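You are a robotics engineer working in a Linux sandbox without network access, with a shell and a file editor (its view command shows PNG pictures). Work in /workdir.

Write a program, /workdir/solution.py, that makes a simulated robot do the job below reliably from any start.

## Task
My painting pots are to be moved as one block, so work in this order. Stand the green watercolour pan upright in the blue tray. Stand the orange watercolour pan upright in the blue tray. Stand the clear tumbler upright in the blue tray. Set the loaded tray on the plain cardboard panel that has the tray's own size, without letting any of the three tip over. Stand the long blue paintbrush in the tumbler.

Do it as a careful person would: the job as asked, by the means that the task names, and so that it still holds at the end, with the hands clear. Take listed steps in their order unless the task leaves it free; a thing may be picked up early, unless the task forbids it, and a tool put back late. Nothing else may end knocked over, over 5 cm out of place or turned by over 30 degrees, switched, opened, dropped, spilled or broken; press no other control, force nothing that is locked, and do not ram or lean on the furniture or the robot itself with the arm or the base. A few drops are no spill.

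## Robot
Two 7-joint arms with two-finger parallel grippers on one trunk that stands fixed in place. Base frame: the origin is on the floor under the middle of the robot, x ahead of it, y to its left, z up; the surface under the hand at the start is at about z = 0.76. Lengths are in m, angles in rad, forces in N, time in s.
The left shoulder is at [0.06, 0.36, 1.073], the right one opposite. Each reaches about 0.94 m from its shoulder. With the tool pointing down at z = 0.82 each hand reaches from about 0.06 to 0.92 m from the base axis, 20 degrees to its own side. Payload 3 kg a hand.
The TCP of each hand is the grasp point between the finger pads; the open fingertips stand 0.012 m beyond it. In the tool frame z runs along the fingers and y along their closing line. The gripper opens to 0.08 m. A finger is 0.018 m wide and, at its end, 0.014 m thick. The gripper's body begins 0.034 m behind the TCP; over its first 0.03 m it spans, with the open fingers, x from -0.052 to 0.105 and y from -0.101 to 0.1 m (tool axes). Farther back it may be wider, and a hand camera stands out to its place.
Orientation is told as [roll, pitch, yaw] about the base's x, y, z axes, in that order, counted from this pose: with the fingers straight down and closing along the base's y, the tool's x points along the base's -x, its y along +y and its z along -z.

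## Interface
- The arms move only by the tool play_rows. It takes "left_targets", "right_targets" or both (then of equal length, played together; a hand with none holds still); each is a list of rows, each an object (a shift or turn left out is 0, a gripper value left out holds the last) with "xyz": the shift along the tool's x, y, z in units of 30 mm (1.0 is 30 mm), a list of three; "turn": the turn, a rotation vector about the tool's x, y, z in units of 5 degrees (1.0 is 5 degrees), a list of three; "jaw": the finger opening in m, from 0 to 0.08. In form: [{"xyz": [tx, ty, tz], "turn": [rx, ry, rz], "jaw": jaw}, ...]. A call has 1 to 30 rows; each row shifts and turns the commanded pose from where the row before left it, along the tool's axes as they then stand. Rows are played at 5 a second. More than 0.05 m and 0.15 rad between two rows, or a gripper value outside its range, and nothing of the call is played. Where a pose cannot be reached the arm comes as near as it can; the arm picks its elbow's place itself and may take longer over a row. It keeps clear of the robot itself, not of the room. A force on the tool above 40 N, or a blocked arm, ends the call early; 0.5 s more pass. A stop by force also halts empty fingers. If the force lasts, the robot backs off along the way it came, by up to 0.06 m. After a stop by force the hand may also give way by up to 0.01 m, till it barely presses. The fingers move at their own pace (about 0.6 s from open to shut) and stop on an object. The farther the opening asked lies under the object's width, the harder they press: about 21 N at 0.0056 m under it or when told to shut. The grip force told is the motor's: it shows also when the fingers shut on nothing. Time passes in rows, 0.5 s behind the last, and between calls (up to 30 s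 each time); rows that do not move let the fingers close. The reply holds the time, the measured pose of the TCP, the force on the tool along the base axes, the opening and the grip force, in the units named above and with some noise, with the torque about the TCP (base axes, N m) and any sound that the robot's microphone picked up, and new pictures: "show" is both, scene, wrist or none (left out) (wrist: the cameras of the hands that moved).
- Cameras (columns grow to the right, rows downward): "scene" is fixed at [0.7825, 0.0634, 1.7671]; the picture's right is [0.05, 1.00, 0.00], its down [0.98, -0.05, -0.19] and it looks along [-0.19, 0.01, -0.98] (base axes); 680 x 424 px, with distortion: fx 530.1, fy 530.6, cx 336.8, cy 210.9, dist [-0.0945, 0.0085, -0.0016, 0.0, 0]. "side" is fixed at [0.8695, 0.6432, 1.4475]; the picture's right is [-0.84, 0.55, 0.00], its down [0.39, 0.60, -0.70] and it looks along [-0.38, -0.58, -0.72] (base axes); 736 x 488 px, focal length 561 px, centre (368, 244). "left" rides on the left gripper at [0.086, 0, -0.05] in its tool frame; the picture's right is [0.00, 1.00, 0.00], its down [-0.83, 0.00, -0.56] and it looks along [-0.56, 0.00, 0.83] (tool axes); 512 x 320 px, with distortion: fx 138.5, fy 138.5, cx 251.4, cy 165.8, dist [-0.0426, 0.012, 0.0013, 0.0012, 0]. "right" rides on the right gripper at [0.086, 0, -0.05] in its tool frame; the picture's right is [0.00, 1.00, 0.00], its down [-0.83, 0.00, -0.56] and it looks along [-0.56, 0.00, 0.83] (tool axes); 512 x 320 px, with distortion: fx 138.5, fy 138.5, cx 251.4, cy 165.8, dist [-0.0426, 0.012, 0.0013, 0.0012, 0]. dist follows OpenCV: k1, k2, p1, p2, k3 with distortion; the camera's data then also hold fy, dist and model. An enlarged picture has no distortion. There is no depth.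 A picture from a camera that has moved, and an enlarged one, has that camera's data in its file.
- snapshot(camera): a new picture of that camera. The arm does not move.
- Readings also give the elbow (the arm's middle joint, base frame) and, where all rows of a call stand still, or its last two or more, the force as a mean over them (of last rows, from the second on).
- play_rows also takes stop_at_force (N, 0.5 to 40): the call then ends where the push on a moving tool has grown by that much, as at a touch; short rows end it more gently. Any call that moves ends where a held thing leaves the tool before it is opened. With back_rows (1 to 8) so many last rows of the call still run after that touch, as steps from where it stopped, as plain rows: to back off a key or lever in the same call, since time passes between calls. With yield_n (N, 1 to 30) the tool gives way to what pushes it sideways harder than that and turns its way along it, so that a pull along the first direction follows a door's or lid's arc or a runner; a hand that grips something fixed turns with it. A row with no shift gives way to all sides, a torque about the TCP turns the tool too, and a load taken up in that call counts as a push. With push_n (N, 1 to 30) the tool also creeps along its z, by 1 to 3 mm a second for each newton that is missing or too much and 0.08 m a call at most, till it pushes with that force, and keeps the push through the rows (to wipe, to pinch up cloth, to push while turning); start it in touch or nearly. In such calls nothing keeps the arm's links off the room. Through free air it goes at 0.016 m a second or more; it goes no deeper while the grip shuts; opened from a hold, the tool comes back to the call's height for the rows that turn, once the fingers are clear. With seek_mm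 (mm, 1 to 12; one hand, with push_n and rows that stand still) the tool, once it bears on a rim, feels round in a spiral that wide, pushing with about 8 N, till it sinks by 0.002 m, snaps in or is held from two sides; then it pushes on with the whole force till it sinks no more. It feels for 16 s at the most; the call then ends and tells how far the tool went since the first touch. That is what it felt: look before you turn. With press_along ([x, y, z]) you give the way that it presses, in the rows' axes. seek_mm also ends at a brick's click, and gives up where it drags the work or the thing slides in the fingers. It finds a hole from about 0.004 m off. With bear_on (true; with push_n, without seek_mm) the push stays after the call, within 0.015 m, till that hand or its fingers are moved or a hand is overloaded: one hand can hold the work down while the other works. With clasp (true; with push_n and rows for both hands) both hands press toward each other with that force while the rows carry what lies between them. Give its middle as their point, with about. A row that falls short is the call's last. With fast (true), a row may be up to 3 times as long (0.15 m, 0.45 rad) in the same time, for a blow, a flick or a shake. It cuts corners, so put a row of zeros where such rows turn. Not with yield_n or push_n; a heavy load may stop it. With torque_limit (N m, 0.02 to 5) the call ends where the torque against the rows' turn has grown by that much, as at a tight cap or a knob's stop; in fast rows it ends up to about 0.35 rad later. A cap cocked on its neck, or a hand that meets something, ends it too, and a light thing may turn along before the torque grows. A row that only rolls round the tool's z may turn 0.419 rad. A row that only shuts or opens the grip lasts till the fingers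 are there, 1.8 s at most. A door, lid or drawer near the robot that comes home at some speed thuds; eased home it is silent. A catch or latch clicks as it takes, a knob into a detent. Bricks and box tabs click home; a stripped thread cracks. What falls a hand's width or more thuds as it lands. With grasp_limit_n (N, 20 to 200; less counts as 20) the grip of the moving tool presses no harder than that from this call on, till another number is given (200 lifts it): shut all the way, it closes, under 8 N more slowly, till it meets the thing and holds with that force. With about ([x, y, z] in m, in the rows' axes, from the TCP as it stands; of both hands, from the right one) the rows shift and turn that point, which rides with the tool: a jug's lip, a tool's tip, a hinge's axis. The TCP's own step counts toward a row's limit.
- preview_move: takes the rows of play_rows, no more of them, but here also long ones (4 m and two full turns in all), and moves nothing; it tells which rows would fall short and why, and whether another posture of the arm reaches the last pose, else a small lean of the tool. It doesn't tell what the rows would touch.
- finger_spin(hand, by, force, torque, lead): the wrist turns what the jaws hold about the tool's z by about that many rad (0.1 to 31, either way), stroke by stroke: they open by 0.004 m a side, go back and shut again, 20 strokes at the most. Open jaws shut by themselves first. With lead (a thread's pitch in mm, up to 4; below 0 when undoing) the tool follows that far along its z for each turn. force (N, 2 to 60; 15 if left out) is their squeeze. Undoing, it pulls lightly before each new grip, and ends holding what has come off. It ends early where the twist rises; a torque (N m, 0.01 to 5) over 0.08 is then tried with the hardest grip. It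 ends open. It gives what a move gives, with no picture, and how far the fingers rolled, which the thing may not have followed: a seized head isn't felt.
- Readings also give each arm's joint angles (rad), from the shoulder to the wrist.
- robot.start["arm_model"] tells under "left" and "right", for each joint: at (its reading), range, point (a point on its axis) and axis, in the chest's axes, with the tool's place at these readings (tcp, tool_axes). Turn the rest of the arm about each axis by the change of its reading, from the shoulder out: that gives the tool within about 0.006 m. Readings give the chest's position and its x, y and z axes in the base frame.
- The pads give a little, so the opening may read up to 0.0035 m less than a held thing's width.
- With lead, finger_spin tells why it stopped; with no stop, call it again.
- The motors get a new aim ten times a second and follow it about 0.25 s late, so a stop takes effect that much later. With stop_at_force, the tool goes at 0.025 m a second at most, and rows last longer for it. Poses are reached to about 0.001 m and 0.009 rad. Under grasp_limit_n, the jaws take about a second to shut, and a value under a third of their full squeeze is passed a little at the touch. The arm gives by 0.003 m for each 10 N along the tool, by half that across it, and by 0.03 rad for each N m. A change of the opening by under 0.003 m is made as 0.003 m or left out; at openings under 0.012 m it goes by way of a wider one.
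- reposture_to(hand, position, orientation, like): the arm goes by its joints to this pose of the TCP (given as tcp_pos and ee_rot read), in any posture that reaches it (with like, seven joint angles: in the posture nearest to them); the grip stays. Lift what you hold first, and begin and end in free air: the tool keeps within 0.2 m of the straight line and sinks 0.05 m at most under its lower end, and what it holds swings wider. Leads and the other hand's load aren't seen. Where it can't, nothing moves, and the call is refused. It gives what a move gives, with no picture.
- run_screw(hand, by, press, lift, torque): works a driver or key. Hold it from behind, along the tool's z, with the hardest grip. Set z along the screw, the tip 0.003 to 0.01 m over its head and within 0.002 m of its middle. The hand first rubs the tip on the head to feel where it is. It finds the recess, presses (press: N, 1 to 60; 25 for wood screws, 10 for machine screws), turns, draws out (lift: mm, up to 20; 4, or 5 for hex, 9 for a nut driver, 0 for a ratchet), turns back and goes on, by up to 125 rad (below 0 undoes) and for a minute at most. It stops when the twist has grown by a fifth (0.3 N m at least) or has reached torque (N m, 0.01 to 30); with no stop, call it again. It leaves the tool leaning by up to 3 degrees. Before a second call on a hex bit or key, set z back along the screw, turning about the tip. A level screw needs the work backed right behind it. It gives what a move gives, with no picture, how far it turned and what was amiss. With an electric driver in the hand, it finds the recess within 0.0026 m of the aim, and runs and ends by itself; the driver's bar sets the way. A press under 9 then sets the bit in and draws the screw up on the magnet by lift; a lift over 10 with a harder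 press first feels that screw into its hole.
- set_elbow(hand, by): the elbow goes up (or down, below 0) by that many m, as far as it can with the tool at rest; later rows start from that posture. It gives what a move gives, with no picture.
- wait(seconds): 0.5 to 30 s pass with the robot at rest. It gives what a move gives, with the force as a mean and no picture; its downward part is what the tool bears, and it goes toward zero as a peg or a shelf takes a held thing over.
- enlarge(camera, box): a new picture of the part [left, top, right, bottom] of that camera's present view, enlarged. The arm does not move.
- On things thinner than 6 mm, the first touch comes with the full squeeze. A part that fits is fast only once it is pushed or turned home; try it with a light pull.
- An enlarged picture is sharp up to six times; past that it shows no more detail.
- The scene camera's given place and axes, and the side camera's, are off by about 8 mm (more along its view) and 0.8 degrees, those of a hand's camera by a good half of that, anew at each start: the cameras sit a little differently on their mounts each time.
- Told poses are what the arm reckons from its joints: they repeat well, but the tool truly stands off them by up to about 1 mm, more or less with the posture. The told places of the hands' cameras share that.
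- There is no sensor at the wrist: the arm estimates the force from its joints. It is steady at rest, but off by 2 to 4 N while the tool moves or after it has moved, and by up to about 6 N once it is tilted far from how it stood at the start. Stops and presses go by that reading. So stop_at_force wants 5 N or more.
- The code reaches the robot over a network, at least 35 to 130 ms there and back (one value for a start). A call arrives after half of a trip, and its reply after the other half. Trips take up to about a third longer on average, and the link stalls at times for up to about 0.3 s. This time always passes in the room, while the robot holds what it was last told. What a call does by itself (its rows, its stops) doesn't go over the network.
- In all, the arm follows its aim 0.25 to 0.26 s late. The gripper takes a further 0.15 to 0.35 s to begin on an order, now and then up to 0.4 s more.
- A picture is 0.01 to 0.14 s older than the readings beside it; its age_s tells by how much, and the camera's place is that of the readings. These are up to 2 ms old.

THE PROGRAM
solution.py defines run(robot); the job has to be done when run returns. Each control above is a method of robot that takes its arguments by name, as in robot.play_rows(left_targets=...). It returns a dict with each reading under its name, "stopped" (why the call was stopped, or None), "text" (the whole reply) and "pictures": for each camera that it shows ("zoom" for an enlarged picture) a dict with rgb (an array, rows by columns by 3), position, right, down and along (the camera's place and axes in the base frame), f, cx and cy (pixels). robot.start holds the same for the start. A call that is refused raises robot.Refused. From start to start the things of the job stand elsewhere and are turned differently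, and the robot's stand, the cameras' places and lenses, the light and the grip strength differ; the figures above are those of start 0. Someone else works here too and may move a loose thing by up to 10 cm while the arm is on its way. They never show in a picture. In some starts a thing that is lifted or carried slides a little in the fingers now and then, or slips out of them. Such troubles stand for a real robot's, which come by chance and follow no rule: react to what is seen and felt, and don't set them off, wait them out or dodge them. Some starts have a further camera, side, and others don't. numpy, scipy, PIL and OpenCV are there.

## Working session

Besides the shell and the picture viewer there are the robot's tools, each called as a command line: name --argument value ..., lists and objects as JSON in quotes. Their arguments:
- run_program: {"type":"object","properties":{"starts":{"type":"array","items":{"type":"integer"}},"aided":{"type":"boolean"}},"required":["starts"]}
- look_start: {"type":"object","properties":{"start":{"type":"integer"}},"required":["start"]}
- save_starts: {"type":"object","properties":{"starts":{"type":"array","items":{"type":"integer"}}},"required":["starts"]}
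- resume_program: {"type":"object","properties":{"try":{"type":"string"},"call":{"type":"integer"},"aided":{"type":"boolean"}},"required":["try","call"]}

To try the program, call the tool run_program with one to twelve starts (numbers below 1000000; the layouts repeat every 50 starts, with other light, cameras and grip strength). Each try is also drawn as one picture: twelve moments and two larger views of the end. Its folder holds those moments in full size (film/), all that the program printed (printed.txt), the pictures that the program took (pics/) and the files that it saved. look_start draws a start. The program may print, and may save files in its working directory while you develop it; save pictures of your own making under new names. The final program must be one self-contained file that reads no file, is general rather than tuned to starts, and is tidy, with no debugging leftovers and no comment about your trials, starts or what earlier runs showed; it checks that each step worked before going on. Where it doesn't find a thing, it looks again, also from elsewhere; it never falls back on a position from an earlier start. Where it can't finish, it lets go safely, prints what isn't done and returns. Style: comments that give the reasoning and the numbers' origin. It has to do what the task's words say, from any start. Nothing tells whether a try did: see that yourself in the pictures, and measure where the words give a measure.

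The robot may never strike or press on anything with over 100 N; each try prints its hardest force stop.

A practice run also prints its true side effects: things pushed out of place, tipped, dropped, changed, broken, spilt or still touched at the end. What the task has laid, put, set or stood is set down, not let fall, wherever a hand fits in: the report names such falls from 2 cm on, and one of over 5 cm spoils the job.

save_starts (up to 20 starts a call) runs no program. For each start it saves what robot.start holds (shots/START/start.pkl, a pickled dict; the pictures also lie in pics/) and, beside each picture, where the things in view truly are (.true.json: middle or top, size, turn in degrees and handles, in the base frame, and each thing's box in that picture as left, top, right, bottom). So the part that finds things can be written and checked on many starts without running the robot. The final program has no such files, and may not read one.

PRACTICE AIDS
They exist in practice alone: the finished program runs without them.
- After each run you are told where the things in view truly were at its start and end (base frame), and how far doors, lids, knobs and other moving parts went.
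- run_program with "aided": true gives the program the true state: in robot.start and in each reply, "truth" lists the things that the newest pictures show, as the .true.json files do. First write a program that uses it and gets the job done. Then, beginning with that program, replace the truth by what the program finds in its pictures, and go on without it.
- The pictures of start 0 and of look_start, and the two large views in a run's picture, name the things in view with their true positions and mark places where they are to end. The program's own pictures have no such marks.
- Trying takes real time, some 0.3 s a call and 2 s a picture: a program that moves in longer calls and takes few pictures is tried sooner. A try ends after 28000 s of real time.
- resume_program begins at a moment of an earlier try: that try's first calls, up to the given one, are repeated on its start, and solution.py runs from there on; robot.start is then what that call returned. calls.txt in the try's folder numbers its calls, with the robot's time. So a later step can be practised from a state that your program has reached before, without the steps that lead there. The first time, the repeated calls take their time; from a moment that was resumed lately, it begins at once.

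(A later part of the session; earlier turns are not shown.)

```bash
cd /workdir; cat src/20_vision.py
```

```text
# ----------------------------------------------------------------------------------------------
# Finding things: a coarse template search on a level plane, then a fit of the thing's outline
# ----------------------------------------------------------------------------------------------

def ramp(values, low, high):
    return np.clip((values - low) / (high - low), 0, 1)


def colour_map(view, kind):
    """Per-pixel measures. They are ratios of the colour channels, so light and shade drop out.
    As logarithms, red/green is about 0.75 for the table, 0.55 for orange paint, 0.25 for cardboard
    and -0.3 for green paint; green/blue is 0.45, 0.85, 0.45 and 1.0; blue/red is -1.2 for the
    table and above 0 for the tray and the brush's handle."""
    if kind not in view.maps:
        r, g, b = np.moveaxis(np.log(cv2.GaussianBlur(view.rgb, (0, 0), 0.6) + 5), -1, 0)
        red, yellow, blue = r - g, g - b, b - r
        view.maps[kind] = {
            "table": lambda: ramp(red, 0.38, 0.52) * ramp(red - yellow, -0.08, 0.08),
            "green": lambda: ramp(-red, 0.0, 0.1) * ramp(yellow, 0.2, 0.4),
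            "orange": lambda: ramp(red, -0.02, 0.06) * ramp(yellow - red, -0.2, -0.05) * ramp(-blue, 0.25, 0.45),
            "cardboard": lambda: ramp(-red, -0.55, -0.42) * ramp(-blue, 0.0, 0.1) * ramp(g, 3.7, 4.1),
            "blue": lambda: ramp(blue, -0.3, -0.05),
            "bluish": lambda: ramp(blue, -0.8, -0.1) * ramp(-yellow, -0.3, -0.1),
            "blueness": lambda: blue,
            "yellowness": lambda: yellow,
            "brightness": lambda: g,
            "darkness": lambda: -r,
        }[kind]().astype(np.float32)
    return view.maps[kind]


def circle(radius, z, count):
    angles = np.arange(count) * 2 * np.pi / count
    return np.stack([radius * np.cos(angles), radius * np.sin(angles), np.full(count, z)], -1)


def rectangle(half, corner, z):
    """Points about 6 mm apart on the straight parts of a rectangle's sides, with their normals."""
    points, normals = [], []
    for axis, sign in itertools.product((0, 1), (-1, 1)):
        reach = half[1 - axis] - corner
        for along in np.linspace(-reach, reach, int(reach / 0.003)):
            points.append(np.insert([along, z], axis, sign * half[axis]))
            normals.append(sign * np.eye(3)[axis])
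    return np.array(points), np.array(normals)


class Shape:
    """What a thing looks like. Its frame has the origin in the middle of its foot and z up.
    `outline(eye)` gives points on its edges, and their directions counterclockwise round it."""
    period = 0.0        # of its turn about z; 0 for a round thing
    line_width = 0.0    # its outline is a step, or else a line that wide
    bleed = 0.0         # pixels by which blur moves that step inward
    tolerance = 0.0011  # how far from the outline an edge may lie
    least = 0.65        # share of the outline that has to show where the place isn't known
    cell, turn_step = 0.0025, np.radians(7.5)    # of the template search

    def coarse_map(self, view, points):
        return view.sample(colour_map(view, self.colour), points)

    def bands(self, x, y):
        """Where the coarse map is to be high, and where low."""
        distance = box_distance(np.stack([x, y], -1), self.half, self.corner)
        return distance < -self.slack, (distance > self.slack) & (distance < self.slack + 0.01)

    def strength(self, line, lag):
        """How clear an edge is at each sample of the lines, which run outward across the outline."""
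        return line[:, :-2 * lag] - line[:, 2 * lag:]

    def guesses(self, pose):
        """The poses to fit from, for a match of the template."""
        return [pose]

    def probes(self):
        """Points that have to show the thing's own colour."""
        return circle(0.5 * self.half[1], self.level, 16)

    def has_colour(self, view, pose):
        points = pose(self.probes())
        values, shown = view.sample(colour_map(view, self.colour), points)
        shown &= ~view.hides(points, self.name)
        return shown.any() and values[shown].mean() > 0.5


class Pan(Shape):
    """Known by its disc of paint, which is far yellower than the white rim round it."""
    half, corner, slack, level = (PAN_RADIUS,) * 2, PAN_RADIUS, 0.004, PAN_HEIGHT - 0.0005
    edge, contrast, size = "yellowness", 0.1, 0.03
    least, bleed = 0.7, 0.8

    def __init__(self, colour):
        self.colour, self.name = colour, colour + " pan"

    def outline(self, eye):
        points = circle(0.02, self.level, 48)
        return points, unit(np.cross(UP, points))


class Tumbler(Shape):
    """The glass is clear but for its rim, which shows as a dark ring."""
    name, level, line_width, ring = "tumbler", TUMBLER_HEIGHT, 0.0026, 0.0311
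    edge, contrast, size, cell = "darkness", 0.07, 0.05, 0.0015
    least, tolerance = 0.7, 0.0015

    def outline(self, eye):
        points = circle(self.ring, self.level, 64)
        return points, unit(np.cross(UP, points))

    def strength(self, line, lag):
        # The closing fills in the thin highlight that runs along the rim when it is seen from above.
        filled = cv2.morphologyEx(line, cv2.MORPH_CLOSE, np.ones((1, lag // 4 * 2 + 1), np.uint8))
        return cv2.blur(filled, (lag // 3 * 2 + 1, 1))[:, lag:-lag] - np.maximum(line[:, :-2 * lag], line[:, 2 * lag:])

    def coarse_map(self, view, points):
        dark, shown = view.sample(colour_map(view, "darkness"), points)
        thin = cv2.morphologyEx(dark, cv2.MORPH_TOPHAT, np.ones((5, 5), np.uint8))
        return ramp(thin, 0.03, 0.2).astype(np.float32), shown

    def bands(self, x, y):
        distance = np.abs(np.hypot(x, y) - self.ring)
        return distance < 0.0012, (distance > 0.004) & (distance < 0.008)

    def has_colour(self, view, pose):
        return True


class Tray(Shape):
    """Known by its blue silhouette: the rim on the far sides and the foot on the near ones."""
    name, half, corner, slack, level = "tray", TRAY_HALF, 0.01, 0.008, TRAY_HEIGHT / 2
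    colour, edge, contrast, size, period = "blue", "blueness", 0.3, 0.1, np.pi
    tolerance = 0.0018

    def outline(self, eye):
        # The rim is rounded, so its silhouette lies a little below its top.
        points, normals = rectangle(np.add(self.half, 0.0004), 0.012, TRAY_HEIGHT - 0.0017)
        points[np.sum((eye - points) * normals, -1) > 0, 2] = 0.0015
        return points, np.cross(UP, normals)

    def probes(self):
        # The rim, which stays in sight when the tray is full.
        return rectangle(np.subtract(self.half, 0.002), 0.012, TRAY_HEIGHT - 0.001)[0]


class Panel(Shape):
    name, half, corner, slack, level = "panel", TRAY_HALF, 0.0, 0.004, PANEL_HEIGHT
    colour, edge, contrast, size, period = "cardboard", "brightness", 0.15, 0.1, np.pi
    least = 0.7

    def outline(self, eye):
        points, normals = rectangle(self.half, 0.004, self.level)
        return points, np.cross(UP, normals)

    def probes(self):
        return rectangle(np.subtract(self.half, 0.005), 0.004, self.level)[0]


class Brush(Shape):
    """Known by its tapered blue handle; its x runs toward the bristles."""
    name, level, turn_step, ferrule = "brush", BRUSH_RADIUS, np.radians(5), 0.0525
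    colour, edge, contrast, size, period = "bluish", "blueness", 0.25, 0.125, 2 * np.pi
    profile = ((-0.111, -0.08, -0.05, -0.02, 0.025, 0.0525),        # along the handle
               (0.0012, 0.0025, 0.0035, 0.0043, 0.0047, 0.0039))    # its radius there

    def on_axis(self, x):
        return np.outer(x, [1.0, 0, 0]) + self.level * UP

    def outline(self, eye):
        """Both sides, the tail's end and the ferrule's border. The taper is too slight to tell the
        place along the handle, so the sides count as parallel."""
        x = np.linspace(-0.106, 0.048, 24)
        radius = np.interp(x, *self.profile)[:, None]
        # A round handle's silhouette lies across the line of sight.
        ahead = np.array([1.0, 0, 0])
        side = unit(np.cross(eye - self.level * UP, ahead))
        spread = np.linspace(-1, 1, 6)[:, None] * side
        points = [self.on_axis(x) + radius * side, self.on_axis(x) - radius * side,
                  self.on_axis([-0.1105]) + 0.0005 * spread,
                  self.on_axis([self.ferrule]) + 0.0036 * np.cross(ahead, side) + 0.0015 * spread]
        return np.vstack(points), np.repeat([-ahead, ahead, -side, side], [len(part) for part in points], 0)

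    def bands(self, x, y):
        """The thick part of the handle, centred: which end is which is left to the fit."""
        along, on_axis = np.abs(x) < 0.06, np.abs(y) < 0.003
        beside = along & (np.abs(np.abs(y) - 0.011) < 0.002)
        return along & on_axis, beside | (on_axis & (np.abs(np.abs(x) - 0.105) < 0.015))

    def guesses(self, pose):
        return [pose @ Pose.level([0, 0, 0], turn) @ Pose.level([shift, 0, 0], 0)
                for turn in (0, np.pi) for shift in (0.0, 0.018, 0.036)]

    def has_colour(self, view, pose):
        """Besides the blue, ferrule and bristles have to lie at the head, and the tail be bluer."""
        x = np.linspace(0.06, 0.102, 12)
        table, shown = view.sample(colour_map(view, "table"), pose(self.on_axis(x)))
        head, tail = (view.sample(colour_map(view, "blueness"), pose(self.on_axis(end * x)))[0] for end in (1, -1))
        return (super().has_colour(view, pose) and shown.any() and table[shown].mean() < 0.6
                and tail.mean() > head[shown].mean() + 0.1)

    def probes(self):
        return self.on_axis(np.linspace(-0.07, 0.045, 16))

    def border(self, view, pose):
        """How far toward the bristles the blue ends from where it should, and how sharply. Seen from
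        the holding hand the tail mirrors the room, but this border stays plain."""
        x = np.arange(-0.025, 0.025, 0.00025)
        lines = self.on_axis(self.ferrule + x) + 0.0036 * UP + np.linspace(-0.002, 0.002, 5)[:, None, None] * [0, 1, 0]
        blue = np.median(view.sample(colour_map(view, "blueness"), pose(lines))[0], 0)
        drop = np.convolve(blue, np.repeat([-1, 1], 16) / 16, "valid")
        return x[drop.argmax() + 16], drop.max()


SHAPES = {shape.name: shape for shape in (Pan("green"), Pan("orange"), Tumbler(), Tray(), Panel(), Brush())}

# The outline in the thing's frame; for each point of it a point on the line of sight to the edge
# that was found, the way across that edge, the metres per pixel there, and two flags.
Edges = collections.namedtuple("Edges", "outline tangents found across pixel shown clear")


def trace_edges(view, shape, pose, reach):
    """Looks across the expected outline, `reach` m to both sides, for the thing's edge."""
    outline, tangents = shape.outline(pose.inverse()(view.pos))
    points, along = pose(outline), tangents @ pose.axes.T
    across = unit(np.cross(points - view.pos, along))
    pixels = view.project(points)
    shown = view.inside(pixels, 2) & ~view.hides(points, shape.name)
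    pixel = 1e-4 / np.maximum(np.linalg.norm(view.project(points + 1e-4 * across) - pixels, axis=1), 1e-3)
    usual = np.median(pixel[shown]) if shown.any() else 0.001
    step = max(0.33 * usual, 0.00015)
    span = int(np.ceil(max(reach, 1.5 * usual) / step))
    lag = int(round(max(shape.line_width, 0.0007, usual * (2.0 if shape.line_width else 1.4)) / step))
    offsets = np.arange(-span - lag, span + lag + 1) * step
    line = view.sample(colour_map(view, shape.edge), points[:, None] + offsets[:, None] * across[:, None])[0]
    strength = shape.strength(cv2.GaussianBlur(line, (2 * lag + 1, 1), min(lag / 4, max(1.2, usual / step / 2))), lag)
    # Of several clear edges the one nearest to the expected place wins; then we climb to its top.
    best = np.argmax(strength * (1 - 0.5 * np.linspace(-1, 1, 2 * span + 1) ** 2), axis=1)
    rows = np.arange(len(best))
    for _ in range(lag):
        options = np.clip([best, best + 1, best - 1], 0, 2 * span)
        best = options[np.argmax(strength[rows, options], 0), rows]
    found = points + ((best - span) * step + shape.bleed * pixel)[:, None] * across
    return Edges(outline, tangents, found, unit(np.cross(found - view.pos, along)), pixel, shown,
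                 shown & (strength[rows, best] > shape.contrast))


# The share is that of the visible outline which lies on an edge. A fit isn't firm if it rests on
# parallel edges alone: it then has kept the place along them that it began with.
Fit = collections.namedtuple("Fit", "pose share firm")
NO_FIT = Fit(None, 0.0, False)
share_of = operator.attrgetter("share")


def fit(view, shape, pose, reaches, free=None, pivot=None, in_sight=0.45):
    """Moves the pose till the outline lies on the picture's edges. `free` lists the motions allowed
    (shift, and turn about the pivot, in base axes); by default those of a thing on a level surface.
    If less than `in_sight` of the outline shows, what is lacking counts as missed."""
    free = np.eye(6)[[0, 1, 5] if shape.period else [0, 1]] if free is None else np.asarray(free)
    pivot = pose.pos if pivot is None else pivot
    for reach in reaches:
        edges = trace_edges(view, shape, pose, reach)
        if edges.clear.mean() < in_sight / 3:
            return Fit(pose, 0.0, False)
        tolerance = np.maximum(shape.tolerance, 0.8 * edges.pixel)

        def misses():
            return np.sum((pose(edges.outline) - edges.found) * edges.across, -1)

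        for softness in (reach, reach / 2, reach / 4, 0.0):
            moves = free[:, None, :3] + np.cross(free[:, None, 3:], pose(edges.outline) - pivot)
            slopes = np.sum(moves * edges.across, -1).T
            weights = edges.clear / (1 + (misses() / np.maximum(tolerance, softness)) ** 2) ** 2
            # A slight damping leaves alone what the visible edges don't determine.
            damping = np.diag(4e-3 * np.sum(moves[:, edges.clear] ** 2, (1, 2)))
            motion = -np.linalg.solve(slopes.T @ (slopes * weights[:, None]) + damping,
                                      slopes.T @ (weights * misses())) @ free
            turn = Rotation.from_rotvec(motion[3:]).as_matrix()
            pose = Pose(pivot + turn @ (pose.pos - pivot) + motion[:3], turn @ pose.axes)
    hits = edges.clear & (np.abs(misses()) < tolerance)
    directions = edges.tangents[hits, :2]
    return Fit(pose, hits.sum() / max(edges.shown.sum(), in_sight * len(hits)),
               np.linalg.eigvalsh(directions.T @ directions)[0] > 2.5)


def candidates(view, shape, z, area, count):
    """The best places and turns of the shape's template, for a foot at height z."""
    pad = shape.size + 0.02
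    points = grid(*[(low - pad, high + pad) for low, high in area], z + shape.level, shape.cell)
    values, shown = shape.coarse_map(view, points)
    # From afar or at a flat angle, anything may look like the thing.
    steep = unit(view.pos - points)[..., 2]
    values = values * (shown & (steep > 0.4) & (view.footprint(points) < 0.0035 * steep ** 0.5))
    cells = int(pad / shape.cell)
    x, y = np.mgrid[-cells:cells + 1, -cells:cells + 1] * shape.cell
    best, best_yaw = np.full(values.shape, -1.0, np.float32), np.zeros(values.shape)
    for yaw in np.arange(0, np.pi, shape.turn_step) if shape.period else [0.0]:
        high, low = shape.bands(x * np.cos(yaw) + y * np.sin(yaw), y * np.cos(yaw) - x * np.sin(yaw))
        score = cv2.filter2D(values, -1, (high / high.sum() - low / low.sum()).astype(np.float32),
                             borderType=cv2.BORDER_CONSTANT)
        best_yaw[score > best] = yaw
        best = np.maximum(best, score)
    best[:cells] = best[-cells:] = best[:, :cells] = best[:, -cells:] = -1
    poses = []
    for _ in range(count):
        i, j = np.unravel_index(best.argmax(), best.shape)
        if best[i, j] < 0.2:
            break
        poses.append(Pose.level([*points[i, j, :2], z], best_yaw[i, j]))
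        cv2.circle(best, (int(j), int(i)), int(0.025 / shape.cell), -1, -1)
    return poses


def detect(view, shape, z, area=WORK_AREA):
    """The best fit of a thing that stands at height z somewhere in the area, or NO_FIT."""
    best = NO_FIT
    wide = 0.014 if shape.period else 0.005
    for pose in candidates(view, shape, z, area, 5):
        for start in shape.guesses(pose):
            found = fit(view, shape, start, (wide, wide / 2, 0.003, 0.002))
            if found.firm and found.share >= max(shape.least, best.share) and shape.has_colour(view, found.pose):
                best = found
    return best


def detect_covered(view, shape, pose):
    """The best fit within some 0.05 m of the pose of a thing that shows only in part, or NO_FIT.
    Of fits that explain the picture equally well, the nearest wins."""
    shifts = np.linspace(-0.04, 0.04, 5)
    fits = [fit(view, shape, pose @ Pose.level([x, y, 0], turn), (0.014, 0.007, 0.003, 0.002), in_sight=0.2)
            for x, y, turn in itertools.product(shifts, shifts, (-0.1, 0.1))]
    return max((found for found in fits if found.firm and found.share > 0.75 and shape.has_colour(view, found.pose)),
               key=lambda found: found.share - 2 * np.linalg.norm(found.pose.pos - pose.pos), default=NO_FIT)
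```

```bash
cd /workdir; cat src/30_model.py src/40_robot.py
```

```text
# ----------------------------------------------------------------------------------------------
# What the arms reach and what the hands touch
# ----------------------------------------------------------------------------------------------

TOOL_DOWN = np.diag([-1.0, 1.0, -1.0])
SIDE = {"left": 1.0, "right": -1.0}


class Grip:
    """A pose of the tool with its closing line level. The yaw isn't wrapped, so that it also tells
    how far the wrist is wound. A tilt above 0 lifts the hand's camera."""

    def __init__(self, pos, yaw, tilt=0.0):
        self.pos, self.yaw, self.tilt = np.array(pos, float), float(yaw), float(tilt)
        self.pose = Pose(pos, about_z(yaw) @ TOOL_DOWN @ about_y(tilt))

    @classmethod
    def nearest(cls, pose, yaw):
        """The grip nearest to a pose of the tool, wound like the given yaw."""
        closing = pose.axes[:, 1]
        yaw += wrap(np.arctan2(-closing[0], closing[1]) - yaw)
        fingers = pose.axes[:, 2] @ about_z(yaw)
        return cls(pose.pos, yaw, np.arctan2(-fingers[0], -fingers[2]))

    def shifted(self, by):
        return Grip(self.pos + by, self.yaw, self.tilt)

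    def backed(self, distance):
        return self.shifted(-distance * self.pose.axes[:, 2])

    def at_height(self, z):
        return self.shifted((z - self.pos[2]) * UP)

    def raised_to(self, z):
        return self.at_height(max(z, self.pos[2]))

    def toward(self, other, share):
        return Grip(self.pos + share * (other.pos - self.pos), self.yaw + share * (other.yaw - self.yaw),
                    self.tilt + share * (other.tilt - self.tilt))


def strain(hand, grip):
    """How hard a grip is for the arm with its elbow up: about 0 when easy, inf when out of reach.
    The lengths and ranges are those of robot.start["arm_model"]."""
    upper, fore, fore_offset, wrist_offset, tool_length = 0.327, 0.393, 0.212, 0.088, 0.207
    x, y, z = grip.pose.axes.T
    flange = grip.pos - tool_length * z - [0.06, 0.36 * SIDE[hand], 1.073]
    forearm = flange
    for _ in range(5):
        outward = unit(forearm - z * (forearm @ z))
        wrist = flange - wrist_offset * outward
        span = np.linalg.norm(wrist)
        dip = fore_offset + np.arccos(min((span ** 2 + fore ** 2 - upper ** 2) / (2 * span * fore), 1.0))
        line = wrist / span
        forearm = np.cos(dip) * line - np.sin(dip) * unit(UP - line * line[2])
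    bend = np.arccos(np.clip(forearm @ z, -1, 1))
    rough = grip.yaw - np.arctan2(flange[1], flange[0])
    roll = SIDE[hand] * (rough + wrap(np.arctan2(-outward @ y, -outward @ x) - rough))
    spare_reach = upper + fore - span
    spare_roll = min(roll + 3.648, 2.077 - roll)
    if spare_reach < 0.011 or spare_roll < 0.15 or span < 0.3 or bend > 2.6:
        return np.inf
    # A forearm in line with the tool makes the wrist swing about, so that counts as well.
    return (ramp(-spare_reach, -0.05, -0.011) + ramp(-spare_roll, -0.6, -0.15)
            + 2 * ramp(-bend, -0.55, -0.15))


def windings(hand, grip):
    """The same pose with the wrist wound either way, as far as the arm reaches it, with its strain."""
    yaws = (wrap(grip.yaw) + turns * 2 * np.pi for turns in (-1, 0, 1))
    grips = [Grip(grip.pos, yaw, grip.tilt) for yaw in yaws if -4.9 < yaw * SIDE[hand] < 2.6]
    return [(effort, each) for each in grips if (effort := strain(hand, each)) < np.inf]


def box(x, y, z):
    return np.mean([x, y, z], 1), np.ptp([x, y, z], axis=1) / 2


# The hand's parts in the tool's axes, measured in side views: the body (narrower at its end), the
# block opposite the camera, the camera, its stalk, and the wrist.
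HAND_BODY = [box((-0.018, 0.018), (-0.101, 0.101), (-0.045, -0.034)),
             box((-0.022, 0.022), (-0.103, 0.103), (-0.125, -0.045)),
             box((-0.053, -0.02), (-0.018, 0.018), (-0.085, -0.043)),
             box((0.072, 0.107), (-0.016, 0.016), (-0.085, -0.047)),
             box((0.02, 0.08), (-0.008, 0.008), (-0.098, -0.066)),
             box((-0.06, 0.06), (-0.09, 0.09), (-0.25, -0.11))]


def finger_boxes(opening):
    """A finger is 0.014 thick at the pad and grows outward from there to 0.026."""
    steps = ((0.009, 0.015, (-0.009, 0.012)), (0.0095, 0.021, (-0.016, -0.009)), (0.011, 0.027, (-0.034, -0.016)))
    return [box((-half, half), (side * opening / 2, side * (opening / 2 + thick)), z)
            for half, thick, z in steps for side in (-1, 1)]


def distance_to(boxes, pose, points):
    if not len(points):
        return 1.0
    centres, halves = np.swapaxes(boxes, 0, 1)
    return box_distance(pose.inverse()(points)[:, None] - centres, halves).min()


def surface_points(name):
    """Points on the parts of a thing that a hand could meet, in the thing's frame."""
    if name in PANS:
        rings = [(r, PAN_HEIGHT) for r in (PAN_RADIUS, 0.011)] + [(PAN_RADIUS, 0.009), (PAN_RADIUS, 0.0)]
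        return np.vstack([circle(r, z, 28) for r, z in rings])
    if name == "tumbler":
        # It counts as wide as its rim all the way down, since the fingers have to get past that.
        return np.vstack([circle(TUMBLER_RADIUS, z, 40) for z in np.linspace(0, TUMBLER_HEIGHT, 7)])
    if name == "tray":
        edges = ((0, TRAY_HEIGHT), (TRAY_WALL, TRAY_HEIGHT), (0, 0.0))
        return np.vstack([rectangle(np.subtract(TRAY_HALF, inset), 0.002, z)[0] for inset, z in edges])
    if name == "brush":
        x = np.linspace(-BRUSH_HALF, BRUSH_HALF, 30)[:, None] * [1.0, 0, 0]
        return np.vstack([x + [0, side * BRUSH_RADIUS, z] for side in (-1, 1) for z in (0, 2 * BRUSH_RADIUS)])
    return np.empty((0, 3))


SURFACES = {name: surface_points(name) for name in THINGS}


def solids(things):
    """Boxes that stand for the things which can't be seen through: a pan is three crossed ones."""
    pan = [box((-x, x), (-y, y), (0, PAN_HEIGHT)) for x, y in ((0.022, 0.01), (0.018, 0.018), (0.01, 0.022))]
    x, y = TRAY_HALF
    tray = [box((-x, x), (-y, y), (0, TRAY_FLOOR))]
    for side in (-1, 1):
        tray += [box((side * x, side * (x - TRAY_WALL)), (-y, y), (0, TRAY_HEIGHT)),
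                 box((-x, x), (side * y, side * (y - TRAY_WALL)), (0, TRAY_HEIGHT))]
    brush = [box((-BRUSH_HALF, BRUSH_HALF), (-BRUSH_RADIUS, BRUSH_RADIUS), (0, 2 * BRUSH_RADIUS))]
    boxes = {**dict.fromkeys(PANS, pan), "tray": tray, "brush": brush}
    return {name: (pose, boxes[name]) for name, pose in things.items() if name in boxes}


def cloud(things, without=()):
    return np.vstack([np.empty((0, 3))] + [pose(SURFACES[name]) for name, pose in things.items()
                                           if name not in without])


def room(grip, opening, others, own):
    """The room that the fingers and the body have at a grip; nothing overhangs, so they have as much
    on their way down. The body, which comes down on other things, keeps 4 mm more from them."""
    near = others[np.linalg.norm(others - grip.pos, axis=1) < 0.11]
    return np.array([distance_to(finger_boxes(opening), grip.pose, near),
                     min(distance_to(HAND_BODY, grip.pose, own), distance_to(HAND_BODY, grip.pose, others) - 0.004)])


def lies_in(tray, pose, radius):
    """Whether a round thing at this pose is within the tray's walls, and not under a carried tray."""
    x, y, z = tray.inverse()(pose.pos)
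    return box_distance(np.array([x, y]), TRAY_HALF) < -0.7 * radius and z > -0.008


def radius_of(pot):
    return PAN_RADIUS if pot in PANS else TUMBLER_FOOT_RADIUS + 0.001


def contents(things):
    tray = things.get("tray")
    return [pot for pot in POTS if tray and pot in things and lies_in(tray, things[pot], radius_of(pot))]


def after_move(things, name, pose):
    """The things' poses once one has been moved; what stands in the tray goes with it."""
    moved = dict(things, **{name: pose})
    if name == "tray":
        moved.update({pot: pose @ things["tray"].inverse() @ things[pot] for pot in contents(things)})
    return moved


# ----------------------------------------------------------------------------------------------
# Planning: where the pots stand in the tray, and which hand takes a thing how
# ----------------------------------------------------------------------------------------------

# Openings for going round a thing and for letting it go, and the widths read while it is held.
JAWS = {"pan": (0.066, 0.049, (0.038, 0.047)), "tumbler": (0.08, 0.08, (0.056, 0.068)),
        "tray": (0.014, 0.014, (0.0012, 0.007)), "brush": (0.03, 0.03, (0.004, 0.013))}
PAN_GRASP_Z = 0.019        # fingertips 7 mm above the pan's foot, so they stay off the tray's floor
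TUMBLER_GRASP_Z = 0.066    # leaves the body 15 mm above the rim
PINCH_Z = 0.022            # the whole pad on the tray's wall, the fingertips 3 mm off its floor
PINCH_TILT = 0.42          # leans the body off the tumbler and lifts the camera over its rim
PINCH_GAP = 0.049          # from the tumbler's middle to the pinch, along the tray, at that tilt
BRUSH_GRASP_X = 0.014      # at its balance point, so that its weight doesn't turn it in the fingers
BRUSH_GRASP_Z = 0.0138     # fingertips 2 mm above the table
BRUSH_TIP = np.array([-BRUSH_HALF, 0, BRUSH_RADIUS])    # the handle's end, in the brush's frame
# Leans, each with the tip's distance from the tumbler's axis: as the brush is let go, which leaves
# 8 mm to the rim and 11 mm to the wall, and as it then comes to rest against both.
BRUSH_LET_GO, BRUSH_AT_REST = (np.radians(25), 0.015), (np.radians(35), 0.026)
LEAST_ROOM = 0.0005


def jaws(name):
    return JAWS["pan" if name in PANS else name]


def layout_gaps(slots, closing, pinch, done):
    """All gaps in a loaded tray that is pinched by its wall at -y with the tumbler toward +x: between
    pots and walls, round the fingers as they set each pan down, and round the pinching finger."""
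    inner = np.subtract(TRAY_HALF, TRAY_WALL)
    finger = np.array([pinch + 0.001, 0.0105 - inner[1]])
    gaps = [slots["tumbler"][0] - pinch - PINCH_GAP + 0.0035]
    for pot in POTS:
        gaps.append(box_distance(slots[pot] - finger, (0.012, 0.0105))
                    - (PAN_RADIUS if pot in PANS else TUMBLER_RADIUS))
        if pot not in done:
            gaps += [*(inner - radius_of(pot) - slots[pot]), *(inner - radius_of(pot) + slots[pot])]
    for a, b in itertools.combinations(POTS, 2):
        if a not in done or b not in done:
            gaps.append(np.linalg.norm(slots[a] - slots[b]) - radius_of(a) - radius_of(b) + 0.001 * (b == "tumbler"))
    half = np.array([jaws(PANS[0])[1] / 2 + 0.015, 0.009])
    for pan, other, angle in zip(PANS, PANS[::-1], closing):
        if pan not in done:
            axes = about_z(angle)[:2, :2]
            corners = slots[pan] + (half * [[1, 1], [1, -1], [-1, 1], [-1, -1]]) @ axes.T
            gaps += [*(inner - corners).ravel(), *(inner + corners).ravel()]
            if other in done or pan == PANS[1]:
                gaps.append(box_distance((slots[other] - slots[pan]) @ axes, half) - PAN_RADIUS)
    return np.array(gaps)


def best_layout(standing, guess):
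    """Places for the missing pots that make the smallest gap as wide as can be. `standing` has the
    places of the others. Returns that gap, all places, and the pinch's place along the tray."""
    def unpack(mm):
        slots = {pot: standing.get(pot, mm[2 * i:2 * i + 2] / 1000) for i, pot in enumerate(POTS)}
        return slots, mm[6:8] / 30, mm[8] / 1000

    # A pinch nearer to the tumbler twists less, which is worth a little of the gap.
    result = minimize(lambda mm: -mm[9] - 0.02 * mm[8], np.append(guess, 0.0), method="SLSQP",
                      constraints={"type": "ineq",
                                   "fun": lambda mm: 1000 * layout_gaps(*unpack(mm), standing) - mm[9]},
                      bounds=[(None, None)] * 8 + [(-50, 20), (None, 4.0)], options={"maxiter": 60, "ftol": 1e-3})
    slots, closing, pinch = unpack(result.x)
    return layout_gaps(slots, closing, pinch, standing).min(), slots, pinch


@functools.lru_cache(maxsize=None)
def layouts(standing):
    """The ways to fill the tray, given ((pot, x, y), ...) of what stands in it, in the tray's frame.
    Each is (cost, places, pinch), the pinch as (place along the tray, tumbler's end, wall's side).

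    The tray is too wide for the jaws, so it is pinched by a long wall, as near to the tumbler's
    weight as the hand's body allows. The guesses (in mm) are the roomiest packing for that, with
    3.5 mm all round, and the next best: both pans side by side, and the pinch beyond them."""
    middle, end, beside = (-6, 21, 85), (-46, -4, 47), (-29, 21, 94)
    found = []
    for (a, b, tumbler, pinch), along, across in itertools.product(
            [(middle, end, (37, -12), -7), (end, middle, (37, -12), -7),
             (beside, (-7, -21, 90), (37, 12), -45), ((-7, -21, 90), beside, (37, 12), -45)], (1, -1), (1, -1)):
        mirror = np.array([along, across])
        gap, slots, pinch = best_layout({pot: mirror * [x, y] for pot, x, y in standing},
                                        [*a[:2], *b[:2], *tumbler, a[2], b[2], pinch])
        # Each pot that is still to be set down may use up 1 mm of the gap.
        if gap > 0.001 * (len(POTS) - len(standing)):
            cost = 1000 * max(0.003 - gap, 0) + 100 * (slots["tumbler"][0] - pinch - PINCH_GAP)
            found.append((cost, {pot: mirror * slot for pot, slot in slots.items()}, (along * pinch, along, -across)))
    return sorted(found, key=cost_of)


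def pinch_at(tray, x, end, side, tilt=PINCH_TILT):
    """The grip on the tray's long wall at that side, with the hand's camera toward that end."""
    return Grip(tray([x, side * (TRAY_HALF[1] - TRAY_WALL / 2), PINCH_Z]), tray.yaw + np.pi * (end > 0), tilt)


def grasps(name, things, tilts):
    """The grips by which a thing can be taken where it is, each with a cost."""
    pose = things[name]
    if name in POTS:
        height = PAN_GRASP_Z if name in PANS else TUMBLER_GRASP_Z
        return [(4 * abs(tilt), Grip(pose.pos + height * UP, yaw, tilt))
                for tilt in tilts for yaw in pose.yaw + np.radians(np.arange(0, 360, 12))]
    if name == "brush":
        return [(4 * abs(tilt), Grip(pose([BRUSH_GRASP_X, 0, BRUSH_GRASP_Z + 0.008 * abs(tilt)]), pose.yaw + turn, tilt))
                for turn in (np.pi, 0.0) for tilt in tilts]
    # Rough weights in kg, from the things' sizes: only the balance point matters.
    weights = {"tray": 0.06, "tumbler": 0.2, PANS[0]: 0.03, PANS[1]: 0.03}
    load = with_load("tray", things)
    balance = np.average([pose.inverse()(things[each].pos)[0] for each in load], weights=[weights[each] for each in load])
    tilts = (PINCH_TILT,) if "tumbler" in load else tilts
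    return [(60 * abs(x - balance) + abs(tilt), pinch_at(pose, x, end, side, tilt))
            for x in np.arange(-0.051, 0.052, 0.003) for end in (1, -1) for side in (1, -1) for tilt in tilts]


def tightness(gaps, wanted):
    return np.inf if gaps.min() < LEAST_ROOM else 3 * np.maximum(1 - gaps / wanted, 0.0).sum()
< truncated lines 287-343 >
... things, goals, options=None):
    """The ways to bring a thing to any of the goal poses with one hand, the best first. The hand
    points straight down unless only a tilted one gets there."""
    found = []
    for tilts in ((0.0,), (-0.3, 0.3)):
        picks = usable(name, things, options or grasps(name, things, tilts), HANDS)
        for goal in goals:
            known = {}
            for cost, hand, pick in picks if name in POTS else picks[:16]:
                key = (hand, pick.tilt) if name in POTS else pick
                if key not in known:
                    known[key] = placings(name, things, goal, hand, pick)
                for more, place in known[key]:
                    turn = place.yaw - pick.yaw
                    end = Pose.level(goal.pos, things[name].yaw + turn) if name in POTS else goal
                    if pick.tilt or place.tilt:
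                        # A tilted hand swings its wrist out as it turns.
                        more += max(strain(hand, grip) for grip in route(pick, place, goal))
                    if more < np.inf:
                        found.append(Transfer(cost + more + 0.25 * abs(turn), hand, pick, place, end))
        if found or options:
            break
    return sorted(found, key=cost_of)


def least_cost(ways):
    return ways[0].cost if ways else np.inf


def panel_goals(panel):
    return [Pose.level(panel.pos + PANEL_HEIGHT * UP, panel.yaw + turn) for turn in (0, np.pi)]


def slot_pose(tray, slot):
    return Pose.level(tray([*slot, TRAY_FLOOR]), tray.yaw)


def standing_brush(tumbler, direction, lean, offset):
    """The brush leaning that way, with its handle's end 2 mm over the tumbler's floor at the far side."""
    axes = about_z(direction) @ about_y(lean - np.pi / 2)
    tip = tumbler.pos + about_z(direction) @ [-offset, 0, TUMBLER_FLOOR + 0.002]
    return Pose(tip - axes @ BRUSH_TIP, axes)


def brush_goals(tumbler):
    return [standing_brush(tumbler, direction, *BRUSH_LET_GO) for direction in np.radians(np.arange(0, 360, 15))]


def brush_approach(goal):
    """The brush's stations on the way to its goal, as shifts from it: short of the tumbler, where the
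    camera sees that whole; with the tip 25 mm over the middle of its mouth; and 15 mm inside."""
    lean = unit(goal.axes[:, 0] * [1, 1, 0])
    over = BRUSH_LET_GO[1] * lean + (TUMBLER_HEIGHT - TUMBLER_FLOOR + 0.023) * UP
    return over - 0.15 * lean, over, over - 0.04 * UP


def loading_plan(things, staying):
    """The best (cost, places) with which all pots but the staying ones can be brought in and the
    tray then be carried to the panel; the cost is inf if there's no way from where things are."""
    tray = things["tray"]
    standing = tuple((pot, *np.round(tray.inverse()(things[pot].pos)[:2], 4)) for pot in staying)
    missing = [pot for pot in POTS if pot not in staying]
    best = np.inf, None
    for cost, slots, pinch in layouts(standing):
        loaded = dict(things, **{pot: slot_pose(tray, slots[pot]) for pot in missing})
        stages = [("tray", loaded, panel_goals(things["panel"]), [(0.0, pinch_at(tray, *pinch))])]
        state = things
        for pot in missing:
            free = all(np.linalg.norm(state[other].pos - loaded[pot].pos) > radius_of(other) + radius_of(pot) - 0.002
                       for other in POTS if other != pot)
            stages.append((pot, state, [loaded[pot]] if free else [], None))
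            state = dict(state, **{pot: loaded[pot]})
        for name, state, goals, options in stages:
            if cost < best[0]:
                cost += least_cost(transfers(name, state, goals, options))
        if cost < best[0]:
            best = cost, slots
    return best


def carry_lift(name):
    """A tumbler that slips has to fall clear of the fingers (they reach 31 mm down it), or they would
    drag it over. A pan clears the tray's wall even if it has slid to the fingertips, 11 mm down.
    The tray is kept lowest, since nothing in it may tip."""
    return {"tray": 0.016, "brush": 0.025}.get(name, 0.043)


def with_load(name, things):
    return [name] + (contents(things) if name == "tray" else [])


def carrying_way(name, things, clutter, held, start, end):
    """Grips that carry a thing, `held` so in the tool's frame, from start to above the end. They go no
    higher than it takes to pass over everything: should the thing slip, it hasn't far to fall.
    Also returns for each whether the thing would be about to hit another there if it hung 25 mm lower."""
    load = with_load(name, things)
    own = things[name].inverse()(np.vstack([things[each](SURFACES[each]) for each in load]))
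    shape = [box(*zip(own.min(0), own.max(0)))]
    others = np.vstack([cloud(things, load), clutter])
    hand = HAND_BODY + finger_boxes(jaws(name)[2][1])
    # The brush's tip swings by 2 mm for each degree that it turns in the fingers.
    spare = 0.022 if name == "brush" else 0.007
    count = 2 + int(np.linalg.norm(end.pos - start.pos) / 0.015 + abs(end.yaw - start.yaw) / 0.1
                    + abs(end.tilt - start.tilt) / 0.1)
    way = [start.toward(end, share) for share in np.linspace(0, 1, count)]
    # Heights count from where the thing's lowest point would touch the table.
    grounds = [grip.pos[2] + TABLE_Z - (grip.pose @ held)(own)[:, 2].min() for grip in way]
    lifts, lift = [], max(carry_lift(name), start.pos[2] - grounds[0] - 0.002)
    for grip, ground in zip(way, grounds):
        near = others[np.linalg.norm(others[:, :2] - grip.pos[:2], axis=1) < 0.25]
        while lift < 0.15:
            at = grip.at_height(ground + lift).pose
            if distance_to(hand, at, near) > 0.007 and distance_to(shape, at @ held, near) > spare:
                break
            lift += 0.002
        lifts.append(lift)
    lifts[-1] = max(lift, end.pos[2] - grounds[-1])
    # The climb begins early, by at most 12 mm from one grip to the next.
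    lifts = [max(lifts[k] - 0.012 * max(k - i - 1, 0) for k in range(i, count)) for i in range(count)]
    way = [grip.at_height(ground + lift) for grip, ground, lift in zip(way, grounds, lifts)]
    return way, [distance_to(shape, (grip.pose @ held).shifted(-0.025 * UP), others) < 0.006 for grip in way]


def has_room(name, things, clutter, pose, grip):
    """Whether a pot or the tray, and the hand that holds it by that grip, fit in at this pose."""
    there = after_move(things, name, pose)
    others = np.vstack([cloud(things, with_load(name, things)), clutter])
    outline = (TRAY_HALF,) if name == "tray" else ((radius_of(name),) * 2, radius_of(name))
    return (box_distance(pose.inverse()(others)[:, :2], *outline).min() > 0.002
            and room(grip, opening_for(name, there), others, pose(SURFACES[name])).min() > LEAST_ROOM)


def free_spots(name, things, floor, bare):
    """Poses on bare table with 0.02 m to spare all round, those near to the thing and the middle first."""
    others = cloud(things, with_load(name, things))
    others = np.vstack([others, things["panel"](SURFACES["tray"])])
    free = bare & (cKDTree(others[:, :2]).query(floor[..., :2])[0] > 0.005)
    spare = cv2.distanceTransform(np.pad(free.astype(np.uint8), 1), cv2.DIST_L2, 5)[1:-1, 1:-1] * 0.005
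    period = SHAPES[name].period
    spots = []
    for yaw in np.arange(0, period, np.pi / 6) if period else [0.0]:
        shape = SURFACES[name] @ about_z(yaw).T
        for middle in floor[::6, ::6][spare[::6, ::6] > 0.02]:
            cells = np.round((middle + shape - floor[0, 0])[:, :2] / 0.005).astype(int)
            if spare[tuple(np.clip(cells, 0, np.subtract(spare.shape, 1)).T)].min() > 0.02:
                spots.append(Pose.level(middle, yaw))
    return sorted(spots, key=lambda spot: np.linalg.norm(spot.pos[:2] - [0.58, 0.0])
                  + 0.5 * np.linalg.norm(spot.pos - things[name].pos))

# ----------------------------------------------------------------------------------------------
# Moving and looking
# ----------------------------------------------------------------------------------------------

# Mean shift and turn per row. A move starts and ends softly, so its peak is 1.5 times that,
# which still is within a row's limits of 0.05 m and 0.15 rad.
BRISK, STEADY, GENTLE, CREEPING = (0.03, 0.09), (0.018, 0.07), (0.01, 0.04), (0.003, 0.02)
TOUCH_N = 7.0    # the force reading drifts by up to 4 N in a move


class Arms:
    def __init__(self, robot):
        self.robot = robot
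        self.reading = dict(robot.start)

    def call(self, control, **arguments):
        try:
            reply = getattr(self.robot, control)(**arguments)
        except self.robot.Refused as refusal:
            raise Trouble(f"{control} was refused: {refusal}") from None
        self.reading.update(reply)
        return reply

    def tool(self, hand):
        turn = Rotation.from_euler("xyz", self.reading[hand + "_ee_rot"]).as_matrix()
        return Pose(self.reading[hand + "_tcp_pos"], turn @ TOOL_DOWN)

    def grip(self, hand):
        """The tool's pose as a grip. The last joint's angle tells how far the wrist is wound."""
        tool = self.tool(hand)
        bearing = np.arctan2(tool.pos[1] - 0.36 * SIDE[hand], tool.pos[0] - 0.06)
        return Grip.nearest(tool, bearing + SIDE[hand] * self.reading[hand + "_joint angles"][6])

    def gap(self, hand):
        return self.reading[hand + "_finger_gap"]

    def rows(self, hand, grips):
        """The rows that lead from the measured pose through these grips."""
        poses = [self.tool(hand)] + [grip.pose for grip in grips]
        steps = [before.inverse() @ after for before, after in zip(poses, poses[1:])]
        return [{"xyz": (step.pos / 0.03).tolist(),
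                 "turn": (Rotation.from_matrix(step.axes).as_rotvec() / np.radians(5)).tolist()} for step in steps]

    def move(self, hand, way, pace=BRISK, jaw=None, touch=None):
        """Goes through the grips of `way`. Returns why the arm stopped early, or None. With `touch`
        it stops at that force, and goes at 0.025 m/s at most."""
        way = [self.grip(hand)] + list(way)
        lengths = [max(np.linalg.norm(b.pos - a.pos) / pace[0],
                       np.hypot(b.yaw - a.yaw, b.tilt - a.tilt) / pace[1], 1e-6) for a, b in zip(way, way[1:])]
        marks = np.cumsum([0.0] + lengths)
        shares = np.linspace(0, 1, int(marks[-1]) + 2)[1:]
        places = np.interp(marks[-1] * shares ** 2 * (3 - 2 * shares), marks, np.arange(len(way)))
        legs = np.minimum(places.astype(int), len(way) - 2)
        rows = self.rows(hand, [way[leg].toward(way[leg + 1], place - leg) for leg, place in zip(legs, places)])
        if jaw is not None:
            rows[0]["jaw"] = jaw
        guard = {"stop_at_force": touch} if touch else {}
        for first in range(0, len(rows), 30):
            stopped = self.call("play_rows", **{hand + "_targets": rows[first:first + 30]}, **guard)["stopped"]
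            if stopped:
                return stopped
        return None

    def miss(self, hand, grip):
        """How far the tool is from a grip; a turn counts by what it does 0.1 m from the TCP."""
        error = self.tool(hand).inverse() @ grip.pose
        return max(np.linalg.norm(error.pos), 0.1 * Rotation.from_matrix(error.axes).magnitude())

    def go(self, hand, way, pace=BRISK, jaw=None, touch=None, within=0.006):
        """A move that has to get there. What is missing at the end is made up in small steps."""
        stopped = self.move(hand, way, pace, jaw, touch)
        if stopped and touch and len(way) == 1:
            # The force reading's drift may pass for one touch, but hardly for two in a row.
            stopped = self.move(hand, way, GENTLE, touch=touch)
        for _ in range(2):
            if not stopped and within < self.miss(hand, way[-1]) < 0.02:
                stopped = self.move(hand, way[-1:], GENTLE, touch=touch)
        if stopped or self.miss(hand, way[-1]) > max(within, 0.003):
            raise Trouble(f"the {hand} hand didn't get where it was sent ({stopped or 'it fell short'})")

    def set_jaw(self, hand, opening):
        self.call("play_rows", **{hand + "_targets": [{"jaw": opening}]})
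        return self.gap(hand)

    def can_follow(self, hand, way):
        text = self.call("preview_move", **{hand + "_targets": self.rows(hand, way)})["text"]
        return "fall short" not in text


class Eyes:
    """Takes pictures. Each knows what stands in its line of sight: the hand, and the known things."""

    def __init__(self, arms, things):
        self.arms, self.things = arms, things
        pictures = arms.robot.start["pictures"]
        self.mounts = {camera: np.zeros(6) for camera in pictures}
        self.first_tool = {hand: arms.tool(hand) for hand in HANDS}
        self.lens = {hand: arms.tool(hand).inverse()(pictures[hand]["position"]) for hand in HANDS}
        self.first = {camera: self.view(camera, picture) for camera, picture in pictures.items()}
        self.fixed = [camera for camera in pictures if camera not in HANDS]

    def view(self, camera, picture):
        blocking = solids(self.things)
        if camera in HANDS:
            tool = self.arms.tool(camera)
            blocking["hand"] = tool, HAND_BODY[:2] + finger_boxes(self.arms.gap(camera))
            # Camera and tool are one piece. Placing it by the tool makes the arm's own error drop out.
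            picture = dict(picture, position=tool(self.lens[camera]))
        return View(picture, camera, self.mounts[camera], blocking)

    def snapshot(self, camera):
        return self.view(camera, self.arms.call("snapshot", camera=camera)["pictures"][camera])

    def in_sight(self, camera, points):
        """The pixels of those points that the camera would show now."""
        if camera in HANDS:
            points = (self.first_tool[camera] @ self.arms.tool(camera).inverse())(points)
        pixels = self.first[camera].project(points)
        return pixels[self.first[camera].inside(pixels)]

    def sees(self, camera, points):
        return len(self.in_sight(camera, points)) >= len(points) / 2

    def zoom(self, camera, points):
        """A picture enlarged to these points; the whole one if they nearly fill it or are out of sight."""
        pixels, full = self.in_sight(camera, points), np.array(self.first[camera].rgb.shape[1::-1])
        low, high = (pixels.min(0), pixels.max(0)) if len(pixels) else (0, full)
        share = max(np.max((high - low + 6) / full), 1 / 6)
        if share > 0.7:
            return self.snapshot(camera)
        corner = np.clip((low + high - share * full) / 2, 0, (1 - share) * full)
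        frame = [int(edge) for edge in (*corner, *(corner + share * full))]
        return self.view(camera, self.arms.call("enlarge", camera=camera, box=frame)["pictures"]["zoom"])


def surroundings(name, pose, margin):
    """Points up to that far round a thing's outline."""
    return (pose(SHAPES[name].outline(UP)[0]) + circle(margin, 0.0, 8)[:, None]).reshape(-1, 3)
```

```bash
cd /workdir; sed -n 280,348p src/30_model.py
```

```text
    tilts = (PINCH_TILT,) if "tumbler" in load else tilts
    return [(60 * abs(x - balance) + abs(tilt), pinch_at(pose, x, end, side, tilt))
            for x in np.arange(-0.051, 0.052, 0.003) for end in (1, -1) for side in (1, -1) for tilt in tilts]


def tightness(gaps, wanted):
    return np.inf if gaps.min() < LEAST_ROOM else 3 * np.maximum(1 - gaps / wanted, 0.0).sum()


Transfer = collections.namedtuple("Transfer", "cost hand pick place goal")


def opening_for(name, things):
    """How wide the jaws go round a thing: no wider than for letting go if it stands in the tray."""
    wide, narrow, _ = jaws(name)
    return narrow if name in contents(things) else wide


def usable(name, things, options, hands):
    """Those of the (cost, grip) options that a hand reaches and has room for, as (cost, hand, grip)."""
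    opening = opening_for(name, things)
    # Room for fingers and body. There's little in the tray, but the rim that a pinch has to pass is
    # known only to 2 mm.
    wanted = (0.006, 0.003) if name == "tray" else 0.003 if name in contents(things) else 0.012
    others = cloud(things, [name])
    others = others[np.linalg.norm(others - things[name].pos, axis=1) < 0.22]
    own = things[name](SURFACES[name])
    found = []
    for cost, grip in options:
        reached = [(hand, effort, each) for hand in hands for effort, each in windings(hand, grip)
                   if strain(hand, each.raised_to(TRAVEL_Z)) < np.inf]
        if reached:
            cost += tightness(room(grip, opening, others, own), wanted)
            found += [(cost + effort, hand, each) for hand, effort, each in reached if cost < np.inf]
    return sorted(found, key=cost_of)


def placings(name, things, goal, hand, grip):
    """How a hand that holds a thing by that grip can set it down at the goal: (cost, grip)."""
    there = after_move(things, name, goal)
    if name in POTS:
        # A round thing may be turned on the way.
        options = grasps(name, there, [grip.tilt])
    else:
        options = [(0.0, Grip.nearest(goal @ things[name].inverse() @ grip.pose, grip.yaw))]
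    # Over the tumbler the hand's camera has to be on top, where it sees both ferrule and tumbler.
    return [(cost, place) for cost, _, place in usable(name, there, options, [hand])
            if place.tilt > 0 or not is_standing(goal)]


def is_standing(brush):
    return brush.tilt > 0.5


def route(pick, place, goal):
    """Grips that stand for the hand's way from the pick on."""
    if is_standing(goal):
        stations = [place.shifted(by) for by in brush_approach(goal)] + [place, place.backed(0.08)]
    else:
        stations = [place.shifted(0.03 * UP), place]
    return [pick.shifted(0.03 * UP).toward(stations[0], k / 6) for k in range(6)] + stations


def transfers(name, things, goals, options=None):
    """The ways to bring a thing to any of the goal poses with one hand, the best first. The hand
    points straight down unless only a tilted one gets there."""
    found = []
    for tilts in ((0.0,), (-0.3, 0.3)):
        picks = usable(name, things, options or grasps(name, things, tilts), HANDS)
```

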